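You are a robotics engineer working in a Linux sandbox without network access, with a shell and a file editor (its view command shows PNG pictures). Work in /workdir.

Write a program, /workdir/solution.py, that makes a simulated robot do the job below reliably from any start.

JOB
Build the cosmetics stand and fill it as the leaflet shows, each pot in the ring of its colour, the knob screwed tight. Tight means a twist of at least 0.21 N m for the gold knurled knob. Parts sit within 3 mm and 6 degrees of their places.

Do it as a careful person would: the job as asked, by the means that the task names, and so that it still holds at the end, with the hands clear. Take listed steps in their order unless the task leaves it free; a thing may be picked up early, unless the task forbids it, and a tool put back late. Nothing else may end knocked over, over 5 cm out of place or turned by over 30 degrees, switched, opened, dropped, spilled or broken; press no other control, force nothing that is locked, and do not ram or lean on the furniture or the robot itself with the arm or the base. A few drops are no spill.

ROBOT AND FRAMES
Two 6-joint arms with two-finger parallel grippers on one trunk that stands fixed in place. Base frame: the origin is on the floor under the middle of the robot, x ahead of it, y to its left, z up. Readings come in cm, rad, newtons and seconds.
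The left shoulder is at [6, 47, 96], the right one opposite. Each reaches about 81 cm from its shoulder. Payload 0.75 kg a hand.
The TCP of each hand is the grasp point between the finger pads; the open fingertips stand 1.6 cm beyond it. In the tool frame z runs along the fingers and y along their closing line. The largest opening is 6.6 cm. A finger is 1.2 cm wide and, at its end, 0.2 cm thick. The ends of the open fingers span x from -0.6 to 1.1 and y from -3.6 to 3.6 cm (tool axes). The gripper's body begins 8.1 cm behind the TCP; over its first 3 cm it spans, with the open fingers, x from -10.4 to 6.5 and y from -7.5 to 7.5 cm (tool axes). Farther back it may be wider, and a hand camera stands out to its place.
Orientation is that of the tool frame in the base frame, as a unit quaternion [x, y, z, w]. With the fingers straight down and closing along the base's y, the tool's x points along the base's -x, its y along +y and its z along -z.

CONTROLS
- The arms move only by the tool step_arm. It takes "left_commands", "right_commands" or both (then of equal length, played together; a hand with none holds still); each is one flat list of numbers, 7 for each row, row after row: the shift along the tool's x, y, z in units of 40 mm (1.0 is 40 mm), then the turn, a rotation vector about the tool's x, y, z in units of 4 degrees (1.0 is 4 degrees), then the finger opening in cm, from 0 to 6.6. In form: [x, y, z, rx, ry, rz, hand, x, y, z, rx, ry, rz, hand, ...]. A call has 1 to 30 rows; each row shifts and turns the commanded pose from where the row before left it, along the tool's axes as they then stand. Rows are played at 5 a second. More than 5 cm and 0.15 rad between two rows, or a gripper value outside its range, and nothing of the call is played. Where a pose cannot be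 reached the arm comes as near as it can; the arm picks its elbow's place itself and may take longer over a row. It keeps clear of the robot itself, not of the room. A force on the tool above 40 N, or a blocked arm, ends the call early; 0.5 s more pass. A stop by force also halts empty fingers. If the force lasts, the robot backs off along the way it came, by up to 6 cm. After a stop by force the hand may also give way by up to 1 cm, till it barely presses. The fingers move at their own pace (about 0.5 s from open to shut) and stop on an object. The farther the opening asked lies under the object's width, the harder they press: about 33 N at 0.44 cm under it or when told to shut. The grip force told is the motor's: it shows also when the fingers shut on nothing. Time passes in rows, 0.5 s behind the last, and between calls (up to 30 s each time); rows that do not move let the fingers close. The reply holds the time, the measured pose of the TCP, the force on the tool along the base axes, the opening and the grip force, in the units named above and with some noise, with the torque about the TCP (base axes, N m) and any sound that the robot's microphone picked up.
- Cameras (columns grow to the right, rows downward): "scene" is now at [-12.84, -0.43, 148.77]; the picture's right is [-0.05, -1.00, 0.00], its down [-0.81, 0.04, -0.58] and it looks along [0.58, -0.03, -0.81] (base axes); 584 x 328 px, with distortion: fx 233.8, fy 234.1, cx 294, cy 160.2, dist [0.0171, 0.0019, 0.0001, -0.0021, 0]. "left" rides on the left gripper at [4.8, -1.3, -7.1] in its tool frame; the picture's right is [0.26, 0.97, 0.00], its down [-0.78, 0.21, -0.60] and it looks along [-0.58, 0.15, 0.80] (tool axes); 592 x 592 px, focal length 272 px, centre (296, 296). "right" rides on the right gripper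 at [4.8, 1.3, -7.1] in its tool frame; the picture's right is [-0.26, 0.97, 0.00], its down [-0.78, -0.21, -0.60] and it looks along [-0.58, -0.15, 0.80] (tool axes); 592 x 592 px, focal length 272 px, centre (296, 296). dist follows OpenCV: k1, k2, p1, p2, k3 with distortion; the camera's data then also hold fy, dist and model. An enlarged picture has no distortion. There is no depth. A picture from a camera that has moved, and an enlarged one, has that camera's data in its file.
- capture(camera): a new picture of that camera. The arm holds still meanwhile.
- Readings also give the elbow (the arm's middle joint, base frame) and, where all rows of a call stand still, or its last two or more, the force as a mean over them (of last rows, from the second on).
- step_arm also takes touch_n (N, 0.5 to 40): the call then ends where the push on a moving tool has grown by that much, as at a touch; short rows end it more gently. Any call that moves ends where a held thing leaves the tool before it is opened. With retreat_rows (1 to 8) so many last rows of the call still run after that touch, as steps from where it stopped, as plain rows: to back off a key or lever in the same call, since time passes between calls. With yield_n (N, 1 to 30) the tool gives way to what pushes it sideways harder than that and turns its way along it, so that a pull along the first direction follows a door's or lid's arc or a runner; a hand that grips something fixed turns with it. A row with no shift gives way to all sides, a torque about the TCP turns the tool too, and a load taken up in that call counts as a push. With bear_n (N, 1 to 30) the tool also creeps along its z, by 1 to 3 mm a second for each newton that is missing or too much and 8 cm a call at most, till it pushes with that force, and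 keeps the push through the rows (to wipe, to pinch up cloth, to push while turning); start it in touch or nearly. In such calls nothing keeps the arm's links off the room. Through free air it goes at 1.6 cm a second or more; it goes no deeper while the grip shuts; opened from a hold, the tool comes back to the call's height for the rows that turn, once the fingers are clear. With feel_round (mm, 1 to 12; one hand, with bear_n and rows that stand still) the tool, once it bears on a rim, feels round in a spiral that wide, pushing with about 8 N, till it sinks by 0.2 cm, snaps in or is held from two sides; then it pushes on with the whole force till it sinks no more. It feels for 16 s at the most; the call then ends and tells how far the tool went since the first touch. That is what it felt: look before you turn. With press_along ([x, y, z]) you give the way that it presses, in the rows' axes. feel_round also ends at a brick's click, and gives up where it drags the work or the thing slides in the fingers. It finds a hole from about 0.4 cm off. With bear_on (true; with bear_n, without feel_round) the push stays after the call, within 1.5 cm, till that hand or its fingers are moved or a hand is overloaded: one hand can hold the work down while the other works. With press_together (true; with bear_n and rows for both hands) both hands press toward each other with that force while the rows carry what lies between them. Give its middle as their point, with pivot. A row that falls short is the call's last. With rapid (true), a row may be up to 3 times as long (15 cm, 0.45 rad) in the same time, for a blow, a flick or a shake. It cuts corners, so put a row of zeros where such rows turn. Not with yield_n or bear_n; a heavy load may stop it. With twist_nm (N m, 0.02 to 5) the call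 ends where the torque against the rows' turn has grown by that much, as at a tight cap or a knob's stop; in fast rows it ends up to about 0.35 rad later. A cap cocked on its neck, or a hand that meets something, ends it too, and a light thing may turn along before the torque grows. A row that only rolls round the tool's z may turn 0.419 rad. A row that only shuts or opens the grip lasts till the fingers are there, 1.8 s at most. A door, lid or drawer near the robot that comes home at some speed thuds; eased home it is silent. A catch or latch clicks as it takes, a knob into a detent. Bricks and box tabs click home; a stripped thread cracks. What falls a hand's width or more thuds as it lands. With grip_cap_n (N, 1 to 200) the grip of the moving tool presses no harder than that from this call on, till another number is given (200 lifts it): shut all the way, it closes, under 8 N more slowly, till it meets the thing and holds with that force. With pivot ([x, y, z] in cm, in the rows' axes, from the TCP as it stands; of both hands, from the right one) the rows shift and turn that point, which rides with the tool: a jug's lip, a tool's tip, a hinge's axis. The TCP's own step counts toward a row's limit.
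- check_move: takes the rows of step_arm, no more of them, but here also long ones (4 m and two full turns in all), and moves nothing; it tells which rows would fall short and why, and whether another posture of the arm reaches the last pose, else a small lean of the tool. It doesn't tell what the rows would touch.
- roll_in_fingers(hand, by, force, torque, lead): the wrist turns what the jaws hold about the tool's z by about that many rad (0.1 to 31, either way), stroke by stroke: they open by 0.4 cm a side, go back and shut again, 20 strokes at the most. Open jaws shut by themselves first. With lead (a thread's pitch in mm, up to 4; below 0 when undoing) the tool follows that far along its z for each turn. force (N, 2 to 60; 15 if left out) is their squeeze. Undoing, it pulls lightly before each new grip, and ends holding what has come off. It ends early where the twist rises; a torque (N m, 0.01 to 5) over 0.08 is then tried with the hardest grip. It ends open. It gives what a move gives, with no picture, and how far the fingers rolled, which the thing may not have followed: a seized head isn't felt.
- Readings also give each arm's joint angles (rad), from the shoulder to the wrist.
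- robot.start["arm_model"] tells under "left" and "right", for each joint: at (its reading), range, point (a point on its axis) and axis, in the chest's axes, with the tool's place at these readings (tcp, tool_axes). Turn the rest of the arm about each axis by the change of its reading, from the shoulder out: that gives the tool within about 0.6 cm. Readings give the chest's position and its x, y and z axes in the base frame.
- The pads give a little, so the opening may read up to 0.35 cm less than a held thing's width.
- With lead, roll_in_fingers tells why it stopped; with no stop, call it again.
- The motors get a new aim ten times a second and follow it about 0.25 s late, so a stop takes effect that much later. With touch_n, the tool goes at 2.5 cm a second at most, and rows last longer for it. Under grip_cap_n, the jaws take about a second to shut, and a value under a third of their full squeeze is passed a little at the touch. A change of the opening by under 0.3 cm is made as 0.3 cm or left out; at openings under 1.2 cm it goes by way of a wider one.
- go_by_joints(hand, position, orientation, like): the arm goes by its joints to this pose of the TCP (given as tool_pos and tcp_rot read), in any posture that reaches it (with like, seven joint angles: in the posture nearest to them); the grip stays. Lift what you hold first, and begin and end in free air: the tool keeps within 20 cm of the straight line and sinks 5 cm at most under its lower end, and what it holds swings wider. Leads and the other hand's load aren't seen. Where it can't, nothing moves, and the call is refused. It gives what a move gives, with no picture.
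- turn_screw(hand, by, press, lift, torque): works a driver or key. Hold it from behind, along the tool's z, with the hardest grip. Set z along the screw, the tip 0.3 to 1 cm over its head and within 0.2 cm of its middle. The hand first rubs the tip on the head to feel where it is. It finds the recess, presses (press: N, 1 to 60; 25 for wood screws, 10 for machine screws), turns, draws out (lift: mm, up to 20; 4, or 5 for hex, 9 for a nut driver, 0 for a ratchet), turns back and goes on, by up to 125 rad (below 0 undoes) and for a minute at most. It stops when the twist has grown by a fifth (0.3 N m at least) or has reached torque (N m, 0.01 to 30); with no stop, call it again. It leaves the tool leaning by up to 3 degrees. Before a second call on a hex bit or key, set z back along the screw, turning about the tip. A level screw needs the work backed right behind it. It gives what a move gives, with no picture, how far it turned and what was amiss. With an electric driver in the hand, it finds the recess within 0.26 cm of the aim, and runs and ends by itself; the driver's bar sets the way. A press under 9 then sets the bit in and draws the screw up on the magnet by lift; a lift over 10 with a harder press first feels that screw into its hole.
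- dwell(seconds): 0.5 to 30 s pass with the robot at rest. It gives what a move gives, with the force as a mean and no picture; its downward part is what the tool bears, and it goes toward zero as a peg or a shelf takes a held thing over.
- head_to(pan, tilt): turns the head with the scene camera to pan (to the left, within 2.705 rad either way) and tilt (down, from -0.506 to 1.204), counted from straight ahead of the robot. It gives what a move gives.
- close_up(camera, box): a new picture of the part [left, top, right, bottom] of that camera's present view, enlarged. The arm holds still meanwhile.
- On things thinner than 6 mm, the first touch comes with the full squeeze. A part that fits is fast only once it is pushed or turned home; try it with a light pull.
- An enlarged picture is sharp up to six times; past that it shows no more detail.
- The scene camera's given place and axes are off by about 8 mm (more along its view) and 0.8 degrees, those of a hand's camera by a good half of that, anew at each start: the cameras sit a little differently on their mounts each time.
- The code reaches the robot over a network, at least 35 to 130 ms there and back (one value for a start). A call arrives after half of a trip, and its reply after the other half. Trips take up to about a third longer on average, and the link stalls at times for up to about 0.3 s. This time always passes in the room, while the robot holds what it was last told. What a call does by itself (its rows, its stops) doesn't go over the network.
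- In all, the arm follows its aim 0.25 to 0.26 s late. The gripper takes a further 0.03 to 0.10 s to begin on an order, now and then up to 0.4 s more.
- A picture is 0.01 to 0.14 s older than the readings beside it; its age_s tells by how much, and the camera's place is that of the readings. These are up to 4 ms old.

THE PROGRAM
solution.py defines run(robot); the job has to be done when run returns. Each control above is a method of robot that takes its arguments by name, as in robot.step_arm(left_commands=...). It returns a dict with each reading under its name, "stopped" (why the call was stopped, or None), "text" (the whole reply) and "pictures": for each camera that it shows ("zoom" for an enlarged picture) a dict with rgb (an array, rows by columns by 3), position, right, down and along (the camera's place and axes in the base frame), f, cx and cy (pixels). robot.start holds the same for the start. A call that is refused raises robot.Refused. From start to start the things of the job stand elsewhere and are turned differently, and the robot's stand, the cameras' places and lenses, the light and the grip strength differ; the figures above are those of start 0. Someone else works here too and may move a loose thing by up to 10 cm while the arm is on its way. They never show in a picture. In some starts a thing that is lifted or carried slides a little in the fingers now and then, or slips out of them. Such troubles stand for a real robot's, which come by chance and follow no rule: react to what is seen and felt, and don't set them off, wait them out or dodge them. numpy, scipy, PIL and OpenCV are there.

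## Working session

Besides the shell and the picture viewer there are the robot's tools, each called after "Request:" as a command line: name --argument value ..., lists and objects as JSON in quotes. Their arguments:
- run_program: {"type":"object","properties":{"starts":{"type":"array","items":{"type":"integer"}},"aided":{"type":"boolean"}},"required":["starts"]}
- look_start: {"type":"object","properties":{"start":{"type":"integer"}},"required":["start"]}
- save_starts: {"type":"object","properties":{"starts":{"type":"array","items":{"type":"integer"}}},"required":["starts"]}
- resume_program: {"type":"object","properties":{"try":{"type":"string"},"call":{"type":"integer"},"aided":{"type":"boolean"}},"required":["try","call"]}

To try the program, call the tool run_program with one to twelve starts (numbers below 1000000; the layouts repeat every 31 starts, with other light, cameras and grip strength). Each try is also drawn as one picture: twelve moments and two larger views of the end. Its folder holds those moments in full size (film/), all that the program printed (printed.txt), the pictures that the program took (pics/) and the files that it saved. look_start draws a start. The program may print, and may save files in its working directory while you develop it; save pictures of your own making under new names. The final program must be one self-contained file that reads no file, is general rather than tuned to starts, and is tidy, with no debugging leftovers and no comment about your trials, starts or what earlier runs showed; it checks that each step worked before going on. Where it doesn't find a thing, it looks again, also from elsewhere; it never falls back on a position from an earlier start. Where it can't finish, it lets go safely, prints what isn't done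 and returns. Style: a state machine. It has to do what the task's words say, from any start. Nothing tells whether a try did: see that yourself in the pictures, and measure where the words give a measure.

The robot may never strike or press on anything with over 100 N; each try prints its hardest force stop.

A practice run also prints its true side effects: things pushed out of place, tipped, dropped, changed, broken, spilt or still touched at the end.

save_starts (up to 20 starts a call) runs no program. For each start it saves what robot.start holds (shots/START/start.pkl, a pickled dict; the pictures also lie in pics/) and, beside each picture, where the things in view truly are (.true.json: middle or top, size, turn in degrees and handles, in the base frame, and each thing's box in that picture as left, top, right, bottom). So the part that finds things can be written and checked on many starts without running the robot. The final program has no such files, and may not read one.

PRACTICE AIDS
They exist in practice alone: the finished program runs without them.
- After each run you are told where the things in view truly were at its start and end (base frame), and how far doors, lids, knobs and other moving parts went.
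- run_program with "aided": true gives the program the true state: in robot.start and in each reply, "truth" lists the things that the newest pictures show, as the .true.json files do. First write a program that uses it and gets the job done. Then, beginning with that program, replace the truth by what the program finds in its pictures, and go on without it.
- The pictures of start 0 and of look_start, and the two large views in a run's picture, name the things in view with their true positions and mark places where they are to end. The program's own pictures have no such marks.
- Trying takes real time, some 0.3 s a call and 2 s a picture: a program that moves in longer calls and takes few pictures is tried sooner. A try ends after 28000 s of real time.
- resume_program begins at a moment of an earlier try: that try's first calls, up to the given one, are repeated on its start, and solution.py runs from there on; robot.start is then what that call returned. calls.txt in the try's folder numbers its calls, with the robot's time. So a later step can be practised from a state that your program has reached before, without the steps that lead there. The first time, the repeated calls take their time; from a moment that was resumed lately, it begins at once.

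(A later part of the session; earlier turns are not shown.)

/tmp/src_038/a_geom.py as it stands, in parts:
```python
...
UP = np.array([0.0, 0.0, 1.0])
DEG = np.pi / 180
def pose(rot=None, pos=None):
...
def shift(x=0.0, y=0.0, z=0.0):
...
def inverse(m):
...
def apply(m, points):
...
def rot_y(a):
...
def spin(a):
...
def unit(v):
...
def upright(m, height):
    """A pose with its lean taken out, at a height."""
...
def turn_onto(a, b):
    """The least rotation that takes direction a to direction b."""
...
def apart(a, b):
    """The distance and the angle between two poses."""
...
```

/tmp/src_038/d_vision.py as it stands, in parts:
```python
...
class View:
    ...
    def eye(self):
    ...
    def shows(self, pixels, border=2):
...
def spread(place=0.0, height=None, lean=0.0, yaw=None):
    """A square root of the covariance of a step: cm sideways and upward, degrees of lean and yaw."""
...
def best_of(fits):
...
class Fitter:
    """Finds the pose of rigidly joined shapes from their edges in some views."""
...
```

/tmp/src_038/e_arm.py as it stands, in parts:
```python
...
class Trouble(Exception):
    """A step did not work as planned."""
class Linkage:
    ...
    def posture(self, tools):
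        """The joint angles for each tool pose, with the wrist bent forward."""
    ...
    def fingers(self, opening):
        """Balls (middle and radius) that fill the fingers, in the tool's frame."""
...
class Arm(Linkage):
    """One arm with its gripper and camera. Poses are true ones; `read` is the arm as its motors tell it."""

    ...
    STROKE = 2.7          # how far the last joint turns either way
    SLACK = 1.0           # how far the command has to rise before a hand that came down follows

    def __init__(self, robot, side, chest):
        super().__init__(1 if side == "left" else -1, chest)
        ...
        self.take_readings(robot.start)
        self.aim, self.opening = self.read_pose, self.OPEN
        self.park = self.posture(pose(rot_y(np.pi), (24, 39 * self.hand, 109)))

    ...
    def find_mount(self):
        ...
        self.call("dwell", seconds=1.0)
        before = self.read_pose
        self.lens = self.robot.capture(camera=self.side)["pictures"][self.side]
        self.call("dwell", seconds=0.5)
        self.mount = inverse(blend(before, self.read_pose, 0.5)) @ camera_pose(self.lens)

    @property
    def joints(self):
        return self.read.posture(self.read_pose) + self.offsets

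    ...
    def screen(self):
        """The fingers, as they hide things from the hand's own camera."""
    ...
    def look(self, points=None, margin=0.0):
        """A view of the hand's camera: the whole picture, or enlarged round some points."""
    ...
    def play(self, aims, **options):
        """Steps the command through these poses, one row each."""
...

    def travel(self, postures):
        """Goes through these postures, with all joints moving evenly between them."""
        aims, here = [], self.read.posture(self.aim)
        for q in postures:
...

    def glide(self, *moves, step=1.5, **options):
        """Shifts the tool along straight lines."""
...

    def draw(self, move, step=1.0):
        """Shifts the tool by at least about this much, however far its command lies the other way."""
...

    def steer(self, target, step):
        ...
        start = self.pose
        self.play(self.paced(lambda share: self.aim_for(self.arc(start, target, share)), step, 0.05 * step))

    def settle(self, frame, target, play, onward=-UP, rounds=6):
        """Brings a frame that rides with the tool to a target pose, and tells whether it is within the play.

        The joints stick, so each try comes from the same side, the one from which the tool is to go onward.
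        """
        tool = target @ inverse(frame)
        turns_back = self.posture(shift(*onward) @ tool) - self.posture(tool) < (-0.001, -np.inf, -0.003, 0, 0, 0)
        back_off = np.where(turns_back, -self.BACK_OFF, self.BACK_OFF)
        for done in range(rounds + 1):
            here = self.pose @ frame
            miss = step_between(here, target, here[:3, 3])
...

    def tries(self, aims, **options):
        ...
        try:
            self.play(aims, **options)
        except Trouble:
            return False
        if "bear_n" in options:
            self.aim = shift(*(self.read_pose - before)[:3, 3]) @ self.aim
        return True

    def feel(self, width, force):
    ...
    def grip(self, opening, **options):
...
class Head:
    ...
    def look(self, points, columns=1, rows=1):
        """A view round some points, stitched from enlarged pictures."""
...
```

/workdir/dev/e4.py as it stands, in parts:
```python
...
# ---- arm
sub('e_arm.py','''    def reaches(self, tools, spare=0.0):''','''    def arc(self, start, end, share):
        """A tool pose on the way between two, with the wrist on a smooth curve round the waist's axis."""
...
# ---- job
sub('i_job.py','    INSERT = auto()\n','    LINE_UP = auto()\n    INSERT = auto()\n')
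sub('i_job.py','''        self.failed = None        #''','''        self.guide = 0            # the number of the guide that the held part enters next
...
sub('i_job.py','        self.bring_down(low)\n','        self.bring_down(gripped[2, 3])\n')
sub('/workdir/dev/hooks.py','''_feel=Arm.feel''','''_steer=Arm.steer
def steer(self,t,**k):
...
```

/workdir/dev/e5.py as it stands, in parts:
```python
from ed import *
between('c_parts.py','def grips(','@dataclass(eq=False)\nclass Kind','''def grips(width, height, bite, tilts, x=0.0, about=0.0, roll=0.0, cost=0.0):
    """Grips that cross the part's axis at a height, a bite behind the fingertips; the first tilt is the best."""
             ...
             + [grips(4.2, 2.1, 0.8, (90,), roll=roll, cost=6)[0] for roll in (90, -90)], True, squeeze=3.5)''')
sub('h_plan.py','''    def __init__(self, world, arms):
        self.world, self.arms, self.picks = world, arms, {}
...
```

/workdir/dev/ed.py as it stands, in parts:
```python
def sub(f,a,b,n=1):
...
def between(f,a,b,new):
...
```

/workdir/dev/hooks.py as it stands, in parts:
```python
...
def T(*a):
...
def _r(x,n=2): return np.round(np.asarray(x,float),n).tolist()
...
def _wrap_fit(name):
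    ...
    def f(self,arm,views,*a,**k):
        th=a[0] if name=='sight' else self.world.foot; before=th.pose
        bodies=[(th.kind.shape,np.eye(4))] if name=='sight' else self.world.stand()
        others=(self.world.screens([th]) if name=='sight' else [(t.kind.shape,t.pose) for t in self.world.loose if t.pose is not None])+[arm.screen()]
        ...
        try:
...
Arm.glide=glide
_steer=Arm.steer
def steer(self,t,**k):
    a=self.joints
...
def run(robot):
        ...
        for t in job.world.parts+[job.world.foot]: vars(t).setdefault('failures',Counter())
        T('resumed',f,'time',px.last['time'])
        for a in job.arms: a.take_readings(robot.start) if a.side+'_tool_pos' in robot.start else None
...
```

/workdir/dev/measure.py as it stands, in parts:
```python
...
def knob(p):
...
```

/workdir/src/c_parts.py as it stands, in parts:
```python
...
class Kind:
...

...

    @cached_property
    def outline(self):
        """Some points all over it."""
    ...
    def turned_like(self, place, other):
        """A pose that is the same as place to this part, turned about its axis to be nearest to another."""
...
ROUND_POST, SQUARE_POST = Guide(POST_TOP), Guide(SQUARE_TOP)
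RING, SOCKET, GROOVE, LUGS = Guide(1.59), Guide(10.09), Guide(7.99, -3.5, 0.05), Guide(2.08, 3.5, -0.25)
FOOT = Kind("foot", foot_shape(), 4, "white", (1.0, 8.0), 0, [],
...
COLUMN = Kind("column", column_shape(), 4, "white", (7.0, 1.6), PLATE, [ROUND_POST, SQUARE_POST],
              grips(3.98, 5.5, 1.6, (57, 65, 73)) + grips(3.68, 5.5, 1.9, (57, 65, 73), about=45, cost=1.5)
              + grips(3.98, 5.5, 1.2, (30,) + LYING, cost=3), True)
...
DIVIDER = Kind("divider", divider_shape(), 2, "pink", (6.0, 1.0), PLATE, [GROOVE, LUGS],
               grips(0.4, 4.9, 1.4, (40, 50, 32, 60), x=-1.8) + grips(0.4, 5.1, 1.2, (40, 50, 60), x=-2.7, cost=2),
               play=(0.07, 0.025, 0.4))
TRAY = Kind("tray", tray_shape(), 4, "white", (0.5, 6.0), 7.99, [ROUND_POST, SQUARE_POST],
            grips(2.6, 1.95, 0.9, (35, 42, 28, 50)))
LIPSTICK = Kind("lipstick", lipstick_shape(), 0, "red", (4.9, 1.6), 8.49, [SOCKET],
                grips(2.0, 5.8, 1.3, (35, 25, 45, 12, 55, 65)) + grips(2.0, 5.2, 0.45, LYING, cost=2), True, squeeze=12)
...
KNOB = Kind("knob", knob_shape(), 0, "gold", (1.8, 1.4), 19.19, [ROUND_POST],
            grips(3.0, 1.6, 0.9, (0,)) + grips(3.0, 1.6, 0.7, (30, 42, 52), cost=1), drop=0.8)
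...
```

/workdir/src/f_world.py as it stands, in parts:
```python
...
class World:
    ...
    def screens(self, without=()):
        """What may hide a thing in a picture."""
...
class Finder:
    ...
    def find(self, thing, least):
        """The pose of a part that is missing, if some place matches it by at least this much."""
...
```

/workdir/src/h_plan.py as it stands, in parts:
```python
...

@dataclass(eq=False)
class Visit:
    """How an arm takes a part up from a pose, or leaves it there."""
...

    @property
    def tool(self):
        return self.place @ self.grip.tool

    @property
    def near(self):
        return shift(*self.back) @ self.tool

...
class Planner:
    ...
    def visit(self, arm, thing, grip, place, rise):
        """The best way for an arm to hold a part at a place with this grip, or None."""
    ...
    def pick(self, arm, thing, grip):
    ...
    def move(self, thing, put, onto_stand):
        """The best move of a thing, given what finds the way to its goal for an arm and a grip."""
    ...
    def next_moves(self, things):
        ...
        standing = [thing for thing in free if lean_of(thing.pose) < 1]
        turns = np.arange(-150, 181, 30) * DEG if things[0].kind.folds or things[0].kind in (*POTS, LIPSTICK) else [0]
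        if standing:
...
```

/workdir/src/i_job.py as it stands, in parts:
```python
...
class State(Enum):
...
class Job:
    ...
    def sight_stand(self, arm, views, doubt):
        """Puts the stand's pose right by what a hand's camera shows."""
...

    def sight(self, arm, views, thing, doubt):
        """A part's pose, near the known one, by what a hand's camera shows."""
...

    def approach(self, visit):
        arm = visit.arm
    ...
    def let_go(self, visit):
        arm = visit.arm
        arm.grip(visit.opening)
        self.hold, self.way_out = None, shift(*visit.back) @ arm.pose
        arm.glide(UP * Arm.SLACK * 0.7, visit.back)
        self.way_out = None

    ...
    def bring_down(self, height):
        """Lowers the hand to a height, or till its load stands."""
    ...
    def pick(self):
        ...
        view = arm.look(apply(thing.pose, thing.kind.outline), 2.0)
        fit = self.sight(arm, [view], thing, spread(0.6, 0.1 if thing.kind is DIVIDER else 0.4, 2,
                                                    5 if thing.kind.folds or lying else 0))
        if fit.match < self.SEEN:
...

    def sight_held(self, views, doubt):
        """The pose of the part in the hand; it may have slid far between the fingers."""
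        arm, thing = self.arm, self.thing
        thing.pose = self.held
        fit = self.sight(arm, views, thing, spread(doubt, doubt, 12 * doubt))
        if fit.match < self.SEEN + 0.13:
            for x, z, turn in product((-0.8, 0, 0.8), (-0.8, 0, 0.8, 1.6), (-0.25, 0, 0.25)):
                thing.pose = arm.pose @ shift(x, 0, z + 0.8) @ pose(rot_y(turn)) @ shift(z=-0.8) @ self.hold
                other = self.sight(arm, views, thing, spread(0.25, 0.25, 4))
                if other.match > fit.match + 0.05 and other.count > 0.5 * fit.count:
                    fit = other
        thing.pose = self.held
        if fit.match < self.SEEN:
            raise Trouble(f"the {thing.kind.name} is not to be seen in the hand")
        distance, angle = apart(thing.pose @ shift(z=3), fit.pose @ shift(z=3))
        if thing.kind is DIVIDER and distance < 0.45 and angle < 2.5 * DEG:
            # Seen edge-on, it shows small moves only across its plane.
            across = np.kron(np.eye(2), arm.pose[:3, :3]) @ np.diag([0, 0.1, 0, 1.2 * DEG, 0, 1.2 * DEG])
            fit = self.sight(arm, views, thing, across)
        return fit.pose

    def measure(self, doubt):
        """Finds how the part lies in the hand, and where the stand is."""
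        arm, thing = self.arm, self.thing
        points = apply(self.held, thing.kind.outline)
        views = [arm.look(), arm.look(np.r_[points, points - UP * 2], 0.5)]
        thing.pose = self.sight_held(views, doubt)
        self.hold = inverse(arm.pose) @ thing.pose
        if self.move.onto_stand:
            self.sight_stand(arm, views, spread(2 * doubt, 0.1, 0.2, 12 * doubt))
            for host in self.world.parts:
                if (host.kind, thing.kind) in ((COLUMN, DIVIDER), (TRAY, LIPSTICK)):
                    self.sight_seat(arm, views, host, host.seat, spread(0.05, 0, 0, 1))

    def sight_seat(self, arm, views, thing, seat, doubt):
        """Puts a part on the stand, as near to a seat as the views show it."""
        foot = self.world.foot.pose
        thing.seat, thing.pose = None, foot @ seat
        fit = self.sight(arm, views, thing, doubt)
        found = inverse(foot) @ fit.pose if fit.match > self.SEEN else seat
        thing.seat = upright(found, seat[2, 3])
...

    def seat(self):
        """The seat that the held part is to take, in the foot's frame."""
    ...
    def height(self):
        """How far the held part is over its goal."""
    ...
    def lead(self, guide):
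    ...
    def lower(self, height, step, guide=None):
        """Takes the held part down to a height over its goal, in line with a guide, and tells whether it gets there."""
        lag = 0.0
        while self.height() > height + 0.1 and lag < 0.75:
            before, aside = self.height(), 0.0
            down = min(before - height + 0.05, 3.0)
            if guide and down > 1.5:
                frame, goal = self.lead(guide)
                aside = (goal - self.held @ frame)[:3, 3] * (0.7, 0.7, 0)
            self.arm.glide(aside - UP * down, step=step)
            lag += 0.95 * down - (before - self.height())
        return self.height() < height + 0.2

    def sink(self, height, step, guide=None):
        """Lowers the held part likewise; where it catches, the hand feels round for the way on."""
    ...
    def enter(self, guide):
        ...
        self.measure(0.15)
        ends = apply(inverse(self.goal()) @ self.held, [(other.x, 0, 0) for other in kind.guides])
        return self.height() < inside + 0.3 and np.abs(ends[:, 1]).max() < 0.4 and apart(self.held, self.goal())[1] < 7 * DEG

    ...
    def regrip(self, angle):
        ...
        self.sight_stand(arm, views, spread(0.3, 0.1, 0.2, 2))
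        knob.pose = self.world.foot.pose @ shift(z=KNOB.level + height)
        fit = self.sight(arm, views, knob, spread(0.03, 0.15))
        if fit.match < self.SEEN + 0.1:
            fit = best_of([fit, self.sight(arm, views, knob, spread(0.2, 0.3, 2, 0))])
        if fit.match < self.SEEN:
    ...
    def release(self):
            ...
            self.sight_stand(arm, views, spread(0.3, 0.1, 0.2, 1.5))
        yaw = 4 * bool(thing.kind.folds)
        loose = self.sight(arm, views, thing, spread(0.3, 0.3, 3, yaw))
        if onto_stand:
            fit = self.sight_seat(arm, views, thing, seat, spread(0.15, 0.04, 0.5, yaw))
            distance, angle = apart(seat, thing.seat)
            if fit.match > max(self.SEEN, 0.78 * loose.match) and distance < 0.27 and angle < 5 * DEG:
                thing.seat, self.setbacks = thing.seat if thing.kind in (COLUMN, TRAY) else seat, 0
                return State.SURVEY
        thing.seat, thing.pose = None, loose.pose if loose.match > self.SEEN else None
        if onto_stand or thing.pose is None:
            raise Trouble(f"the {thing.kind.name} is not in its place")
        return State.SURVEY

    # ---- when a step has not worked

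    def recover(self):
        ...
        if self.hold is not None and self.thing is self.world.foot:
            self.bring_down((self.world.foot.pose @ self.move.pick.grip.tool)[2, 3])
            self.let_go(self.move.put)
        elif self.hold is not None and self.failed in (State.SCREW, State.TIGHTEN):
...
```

```bash
cd /workdir; cp -r src /tmp/src_042; grep -n "def turn_onto" -A8 src/a_geom.py; grep -n "^def " src/a_geom.py; python3 - <<'E'
import sys,re; sys.path.insert(0,'dev')
from ed import *
J='i_job.py'
# sight takes its guess
between(J,'    def sight(self, arm, views, thing, doubt):','    def approach(self','''    def sight(self, arm, views, thing, guess, doubt):
        """A part's pose, near a guess, by what a hand's camera shows."""
        others = self.world.screens([thing]) + [arm.screen()]
        return Fitter(views, [(thing.kind.shape, np.eye(4))], others, thing.kind.middle).find(guess, doubt)

''')
sub(J,'''        fit = self.sight(arm, [view], thing, spread(0.6, 0.1 if thing.kind is DIVIDER else 0.4, 2,
                                                    5 if thing.kind.folds or lying else 0))''','''        doubt = spread(0.6, 0.1 if thing.kind is DIVIDER else 0.4, 2, 5 if thing.kind.folds or lying else 0)
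        fit = self.sight(arm, [view], thing, thing.pose, doubt)''')
between(J,'    def sight_held(self','    def seat(self):','''    def sight_held(self, views, doubt):
        """The pose of the part in the hand; it may have slid far between the fingers.

        A divider is seen edge-on, so it is taken to lie flat on the pads, and to slide straight down unless it slides far.
        """
        arm, thing, flat = self.arm, self.thing, self.thing.kind is DIVIDER
        known = arm.pose @ (flat_on_pads(self.hold) if flat else self.hold)

        def in_hand(place, turn):
            aside, tilt = (0.08, 0.6) if flat else (place, turn)
            return np.kron(np.eye(2), arm.pose[:3, :3]) * (place, aside, place, tilt * DEG, turn * DEG, tilt * DEG)

        fit = self.sight(arm, views, thing, known, in_hand(doubt, 12 * doubt))
        if fit.match < self.SEEN + 0.13:
            pads = arm.pose @ shift(z=0.8)
            for x, z, turn in product((-0.8, 0, 0.8), (-0.8, 0, 0.8, 1.6), (-0.25, 0, 0.25)):
                other = self.sight(arm, views, thing, pads @ pose(rot_y(turn), (x, 0, z)) @ inverse(pads) @ known, in_hand(0.25, 4))
                if other.match > fit.match + 0.05 and other.count > 0.5 * fit.count:
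                    fit = other
        if fit.match < self.SEEN:
            raise Trouble(f"the {thing.kind.name} is not to be seen in the hand")
        if flat:
            sunk = self.sight(arm, views, thing, known, np.c_[in_hand(0, 0), spread(0, doubt)[:, 2]])
            distance, angle = apart(sunk.pose @ shift(z=3), fit.pose @ shift(z=3))
            if distance < 0.45 and angle < 2.5 * DEG:
                return sunk.pose
        return fit.pose

    def measure(self, doubt):
        """Finds how the part lies in the hand, and where the stand is."""
        arm, thing = self.arm, self.thing
        points = apply(self.held, thing.kind.outline)
        views = [arm.look(), arm.look(np.r_[points, points - UP * 2], 0.5)]
        thing.pose = self.sight_held(views, doubt)
        self.hold = inverse(arm.pose) @ thing.pose
        if self.move.onto_stand:
            self.sight_stand(arm, views, spread(2 * doubt, 0.1, 0.2, 12 * doubt))
            for host in self.world.parts:
                if (host.kind, thing.kind) in ((COLUMN, DIVIDER), (TRAY, LIPSTICK)):
                    square = host.kind.turned_like(shift(z=host.kind.level), host.seat)
                    self.sight_seat(arm, views, host, square, spread(0.05, 0, 0, 2.5))

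    def sight_seat(self, arm, views, thing, seat, doubt):
        """Puts a part on the stand, as near to a seat as the views show it."""
        foot = self.world.foot.pose
        thing.seat, thing.pose = None, foot @ seat
        fit = self.sight(arm, views, thing, thing.pose, doubt)
        found = inverse(foot) @ fit.pose if fit.match > self.SEEN else seat
        thing.seat = upright(found, seat[2, 3])
        return fit

''')
between(J,'        lag = 0.0\n','    def sink(','''        lag = 0.0
        while self.height() > height + 0.1 and lag < 0.75:
            before, aside = self.height(), np.zeros(3)
            down = before - height + 0.05
            if guide and down > 0.6:
                frame, goal = self.lead(guide)
                down, aside = down / np.ceil(down / 1.6), (goal - self.held @ frame)[:3, 3] * (0.8, 0.8, 0)
            self.arm.sidle(aside, down, step)
            lag += 0.95 * down - (before - self.height())
        return self.height() < height + 0.2

''')
sub(J,'''        return self.height() < inside + 0.3 and np.abs(ends[:, 1]).max() < 0.4 and apart(self.held, self.goal())[1] < 7 * DEG''',
'''        in_line = np.abs(ends[:, 1]).max() < 0.4 and (np.less((0.8, 7 * DEG), apart(self.held, shift(z=self.height()) @ self.goal())).sum() == 0)
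        return in_line and self.height() < inside + 0.3''')
sub(J,'''        knob.pose = self.world.foot.pose @ shift(z=KNOB.level + height)
        fit = self.sight(arm, views, knob, spread(0.03, 0.15))
        if fit.match < self.SEEN + 0.1:
            fit = best_of([fit, self.sight(arm, views, knob, spread(0.2, 0.3, 2, 0))])''','''        knob.pose = self.world.foot.pose @ shift(z=KNOB.level + height)
        fit = self.sight(arm, views, knob, knob.pose, spread(0.03, 0.15))
        if fit.match < self.SEEN + 0.1:
            fit = best_of([fit, self.sight(arm, views, knob, knob.pose, spread(0.2, 0.3, 2, 0))])''')
between(J,'        yaw = 4 * bool(thing.kind.folds)','        if onto_stand or thing.pose is None:','''        yaw = 4 * bool(thing.kind.folds)
        loose = self.sight(arm, views, thing, thing.pose, spread(0.3, 0.3, 3, yaw))
        if onto_stand:
            misses = [self.sight(arm, views, thing, self.world.foot.pose @ seat @ miss, spread(0.08, 0.04, 0.5, 1))
                      for miss in thing.kind.misses]
            fit = self.sight_seat(arm, views, thing, seat, spread(0.15, 0.04, 0.5, yaw))
            distance, angle = apart(seat, thing.seat)
            best = fit.match > max(self.SEEN, 0.78 * loose.match, *(miss.match for miss in misses))
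            if best and distance < 0.27 and angle < 5 * DEG:
                thing.seat, self.setbacks = thing.seat if thing.kind in (COLUMN, TRAY) else seat, 0
                return State.SURVEY
            loose = best_of([loose, *misses])
        thing.seat, thing.pose = None, loose.pose if loose.match > self.SEEN else None
''')
sub(J,'''        arm.grip(visit.opening)
        self.hold, self.way_out = None, shift(*visit.back) @ arm.pose
        arm.glide(UP * Arm.SLACK * 0.7, visit.back)''','''        arm.grip(visit.opening)
        back = arm.pose[:3, :3] @ visit.tool[:3, :3].T @ visit.back
        self.hold, self.way_out = None, shift(*back) @ arm.pose
        arm.glide(UP * Arm.SLACK * 0.7, back)''')
sub(J,'''            self.bring_down((self.world.foot.pose @ self.move.pick.grip.tool)[2, 3])
''','''            if not self.has_slipped:
                self.bring_down((self.world.foot.pose @ self.move.pick.grip.tool)[2, 3])
''')
sub(J,'''        in_line = np.abs(ends[:, 1]).max() < 0.4 and (np.less((0.8, 7 * DEG), apart(self.held, shift(z=self.height()) @ self.goal())).sum() == 0)
        return in_line and self.height() < inside + 0.3''','''        in_line = (np.abs(misses[:, :2]) < (0.7, 0.4)).all() and apart(self.held, self.goal())[1] < 7 * DEG
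        return in_line and self.height() < inside + 0.3''')
sub(J,'''        ends = apply(inverse(self.goal()) @ self.held, [(other.x, 0, 0) for other in kind.guides])
''','''        ends = np.array([(other.x, 0, 0) for other in kind.guides])
        misses = apply(inverse(self.goal()) @ self.held, ends) - ends
''')
P='c_parts.py'
sub(P,'''    @cached_property
    def outline(self):''','''    @property
    def misses(self):
        """Poses, in its seat's frame, in which one of its ends stands beside its guide."""
        return [shift(guide.x) @ spin(turn) @ shift(-guide.x) for guide in self.guides if guide.x for turn in (-7 * DEG, 7 * DEG)]

    @cached_property
    def outline(self):''')
sub(P,'''@dataclass
class Guide:''','''def flat_on_pads(hold):
    """The nearest pose in the tool's frame in which a part's middle plane lies between the pads."""
    across = hold[:3, 1] * np.sign(hold[1, 1])
    return pose(turn_onto(across, (0, 1, 0)) @ hold[:3, :3], hold[:3, 3] * (1, 0, 1))


@dataclass
class Guide:''')
sub(P,'Guide(2.08, 3.5, -0.25)','Guide(2.08, 3.5, -0.2)')
A='e_arm.py'
sub(A,'''    SLACK = 1.0           # how far the command has to rise before a hand that came down follows
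''','''    SLACK = 1.0           # how far the command has to rise before a hand that came down follows
    WAIST_PLAY = 0.004    # how far the waist's command has to turn back before the waist follows
''')
sub(A,'''        self.aim, self.opening = self.read_pose, self.OPEN
''','''        self.aim, self.opening, self.waist_way = self.read_pose, self.OPEN, 1
''')
sub(A,'''    def travel(self, postures):
        """Goes through these postures, with all joints moving evenly between them."""
''','''    def renew_aim(self):
        """Gives a free hand its pose as a new command, if it has come to rest far off the one that was reckoned."""
        distance, angle = apart(self.aim, self.read_pose)
        if distance > 1.8 or angle > 2.5 * DEG:
            with suppress(Trouble):
                self.swing(self.read.posture(self.read_pose) - self.SAG)

    def travel(self, postures):
        """Goes through these postures, with all joints moving evenly between them."""
        self.renew_aim()
''')
sub(A,'''    def draw(self, move, step=1.0):''','''    def sidle(self, aside, down, step):
        """Shifts the tool down and a little aside; where the waist has to turn back, its play is taken up."""
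        around = np.cross(UP, (self.pose - self.base)[:3, 3])
        if self.waist_way * aside @ unit(around) < -0.04:
            self.waist_way = -self.waist_way
            aside = aside + around * self.waist_way * self.WAIST_PLAY
        self.glide(aside - UP * down, step=step)

    def draw(self, move, step=1.0):''')
sub(A,'''step, 0.05 * step))
''','''step, 0.05 * step))
        if apart(self.pose, target)[1] > 12 * DEG:
            self.aim = self.read_pose
            raise Trouble(f"the {self.side} arm fell short")
''')
sub(A,'''        tool = target @ inverse(frame)
        turns_back''','''        self.renew_aim()
        tool = target @ inverse(frame)
        turns_back''')
sub(A,'''        for done in range(rounds + 1):
''','''        self.waist_way = np.sign(back_off[0])
        for done in range(rounds + 1):
''')
sub(A,'''        before = self.read_pose
        try:
            self.play(aims, **options)
        except Trouble:
            return False
        if "bear_n" in options:
            self.aim = shift(*(self.read_pose - before)[:3, 3]) @ self.aim
''','''        try:
            self.play(aims, **options)
        except Trouble:
            return False
        if "bear_n" in options:
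            self.aim = self.read_pose
''')
sub('h_plan.py','turns = np.arange(-150, 181, 30) * DEG if','turns = np.arange(-180, 181, 30).clip(-170, 170) * DEG if')
sub('/workdir/dev/hooks.py',"before=th.pose\n","before=a[1] if name=='sight' else th.pose\n")
sub('/workdir/dev/hooks.py',"_steer=Arm.steer\n","""_swing=Arm.swing
def swing(self,q):
    a=self.pose; m=apart(self.aim,self.read_pose); t=self.robot.last['time']
    try: _swing(self,q)
    finally: T('   swing c%d'%self.robot.n,'off %.1f cm %.1f deg'%(m[0],m[1]/DEG),'got',_r((self.pose-a)[:3,3]),'dt %.1f'%(self.robot.last['time']-t))
Arm.swing=swing
_steer=Arm.steer
""")
sub('/workdir/dev/hooks.py',"        T('resumed',f","        for a in job.arms: vars(a).setdefault('waist_way',1)\n        T('resumed',f")
E
./build.sh dev/hooks.py; python3 -c "import solution"; grep -n "self.sight(" src/i_job.py | cut -c1-150
```

```text
93:def turn_onto(a, b):
94-    """The least rotation that takes direction a to direction b."""
95-    axis = np.cross(a, b)
96-    return rot_of(unit(axis) * np.arctan2(norm(axis), np.dot(a, b)))
97-
98-
99-def nudged(m, step, about):
100-    """Pose m shifted by step[:3] and turned by step[3:] about a point, all in the outer frame."""
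101-    rot = rot_of(step[3:])
21:def pose(rot=None, pos=None):
30:def shift(x=0.0, y=0.0, z=0.0):
34:def inverse(m):
38:def apply(m, points):
42:def rot_y(a):
47:def rot_z(a):
52:def spin(a):
56:def rot_of(vector):
60:def vector_of(rot):
64:def norm(v):
68:def unit(v):
72:def wrap(a, period=2 * np.pi):
76:def bearing(v):
80:def yaw_of(m):
84:def lean_of(m):
88:def upright(m, height):
93:def turn_onto(a, b):
99:def nudged(m, step, about):
105:def step_between(a, b, about):
111:def blend(a, b, share):
115:def apart(a, b):
2732 solution.py
352:        fit = self.sight(arm, [view], thing, thing.pose, doubt)
393:        fit = self.sight(arm, views, thing, known, in_hand(doubt, 12 * doubt))
397:                other = self.sight(arm, views, thing, pads @ pose(rot_y(turn), (x, 0, z)) @ inverse(pads) @ known, in_hand(0.25, 4))
403:            sunk = self.sight(arm, views, thing, known, np.c_[in_hand(0, 0), spread(0, doubt)[:, 2]])
427:        fit = self.sight(arm, views, thing, thing.pose, doubt)
554:        fit = self.sight(arm, views, knob, knob.pose, spread(0.03, 0.15))
556:            fit = best_of([fit, self.sight(arm, views, knob, knob.pose, spread(0.2, 0.3, 2, 0))])
606:        loose = self.sight(arm, views, thing, thing.pose, spread(0.3, 0.3, 3, yaw))
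608:            misses = [self.sight(arm, views, thing, self.world.foot.pose @ seat @ miss, spread(0.08, 0.04, 0.5, 1))
```

```bash
cd /workdir; cat build.sh; cat dev/opt.py; wc -l src/*.py solution.py; ls runs | tail -20
```

```text
#!/bin/sh
# build.sh [extra dev files...] -> solution.py
cd /workdir; cat src/*.py "$@" > solution.py; python3 -c "import ast;ast.parse(open('solution.py').read())"; wc -l solution.py
OPT={}
   118 src/a_geom.py
   130 src/b_shape.py
   306 src/c_parts.py
   244 src/d_vision.py
   333 src/e_arm.py
   336 src/f_world.py
    58 src/g_cal.py
   409 src/h_plan.py
   664 src/i_job.py
  2732 solution.py
  5330 total
036_start0
037_start1
037_start2
037_start3
037_start4
038_start33
038_start34
038_start35
038_start40
038_start41
038_start46
039_start41
040_start41
041_start41
042_start20
042_start21
042_start22
042_start23
042_start24
042_start25
```

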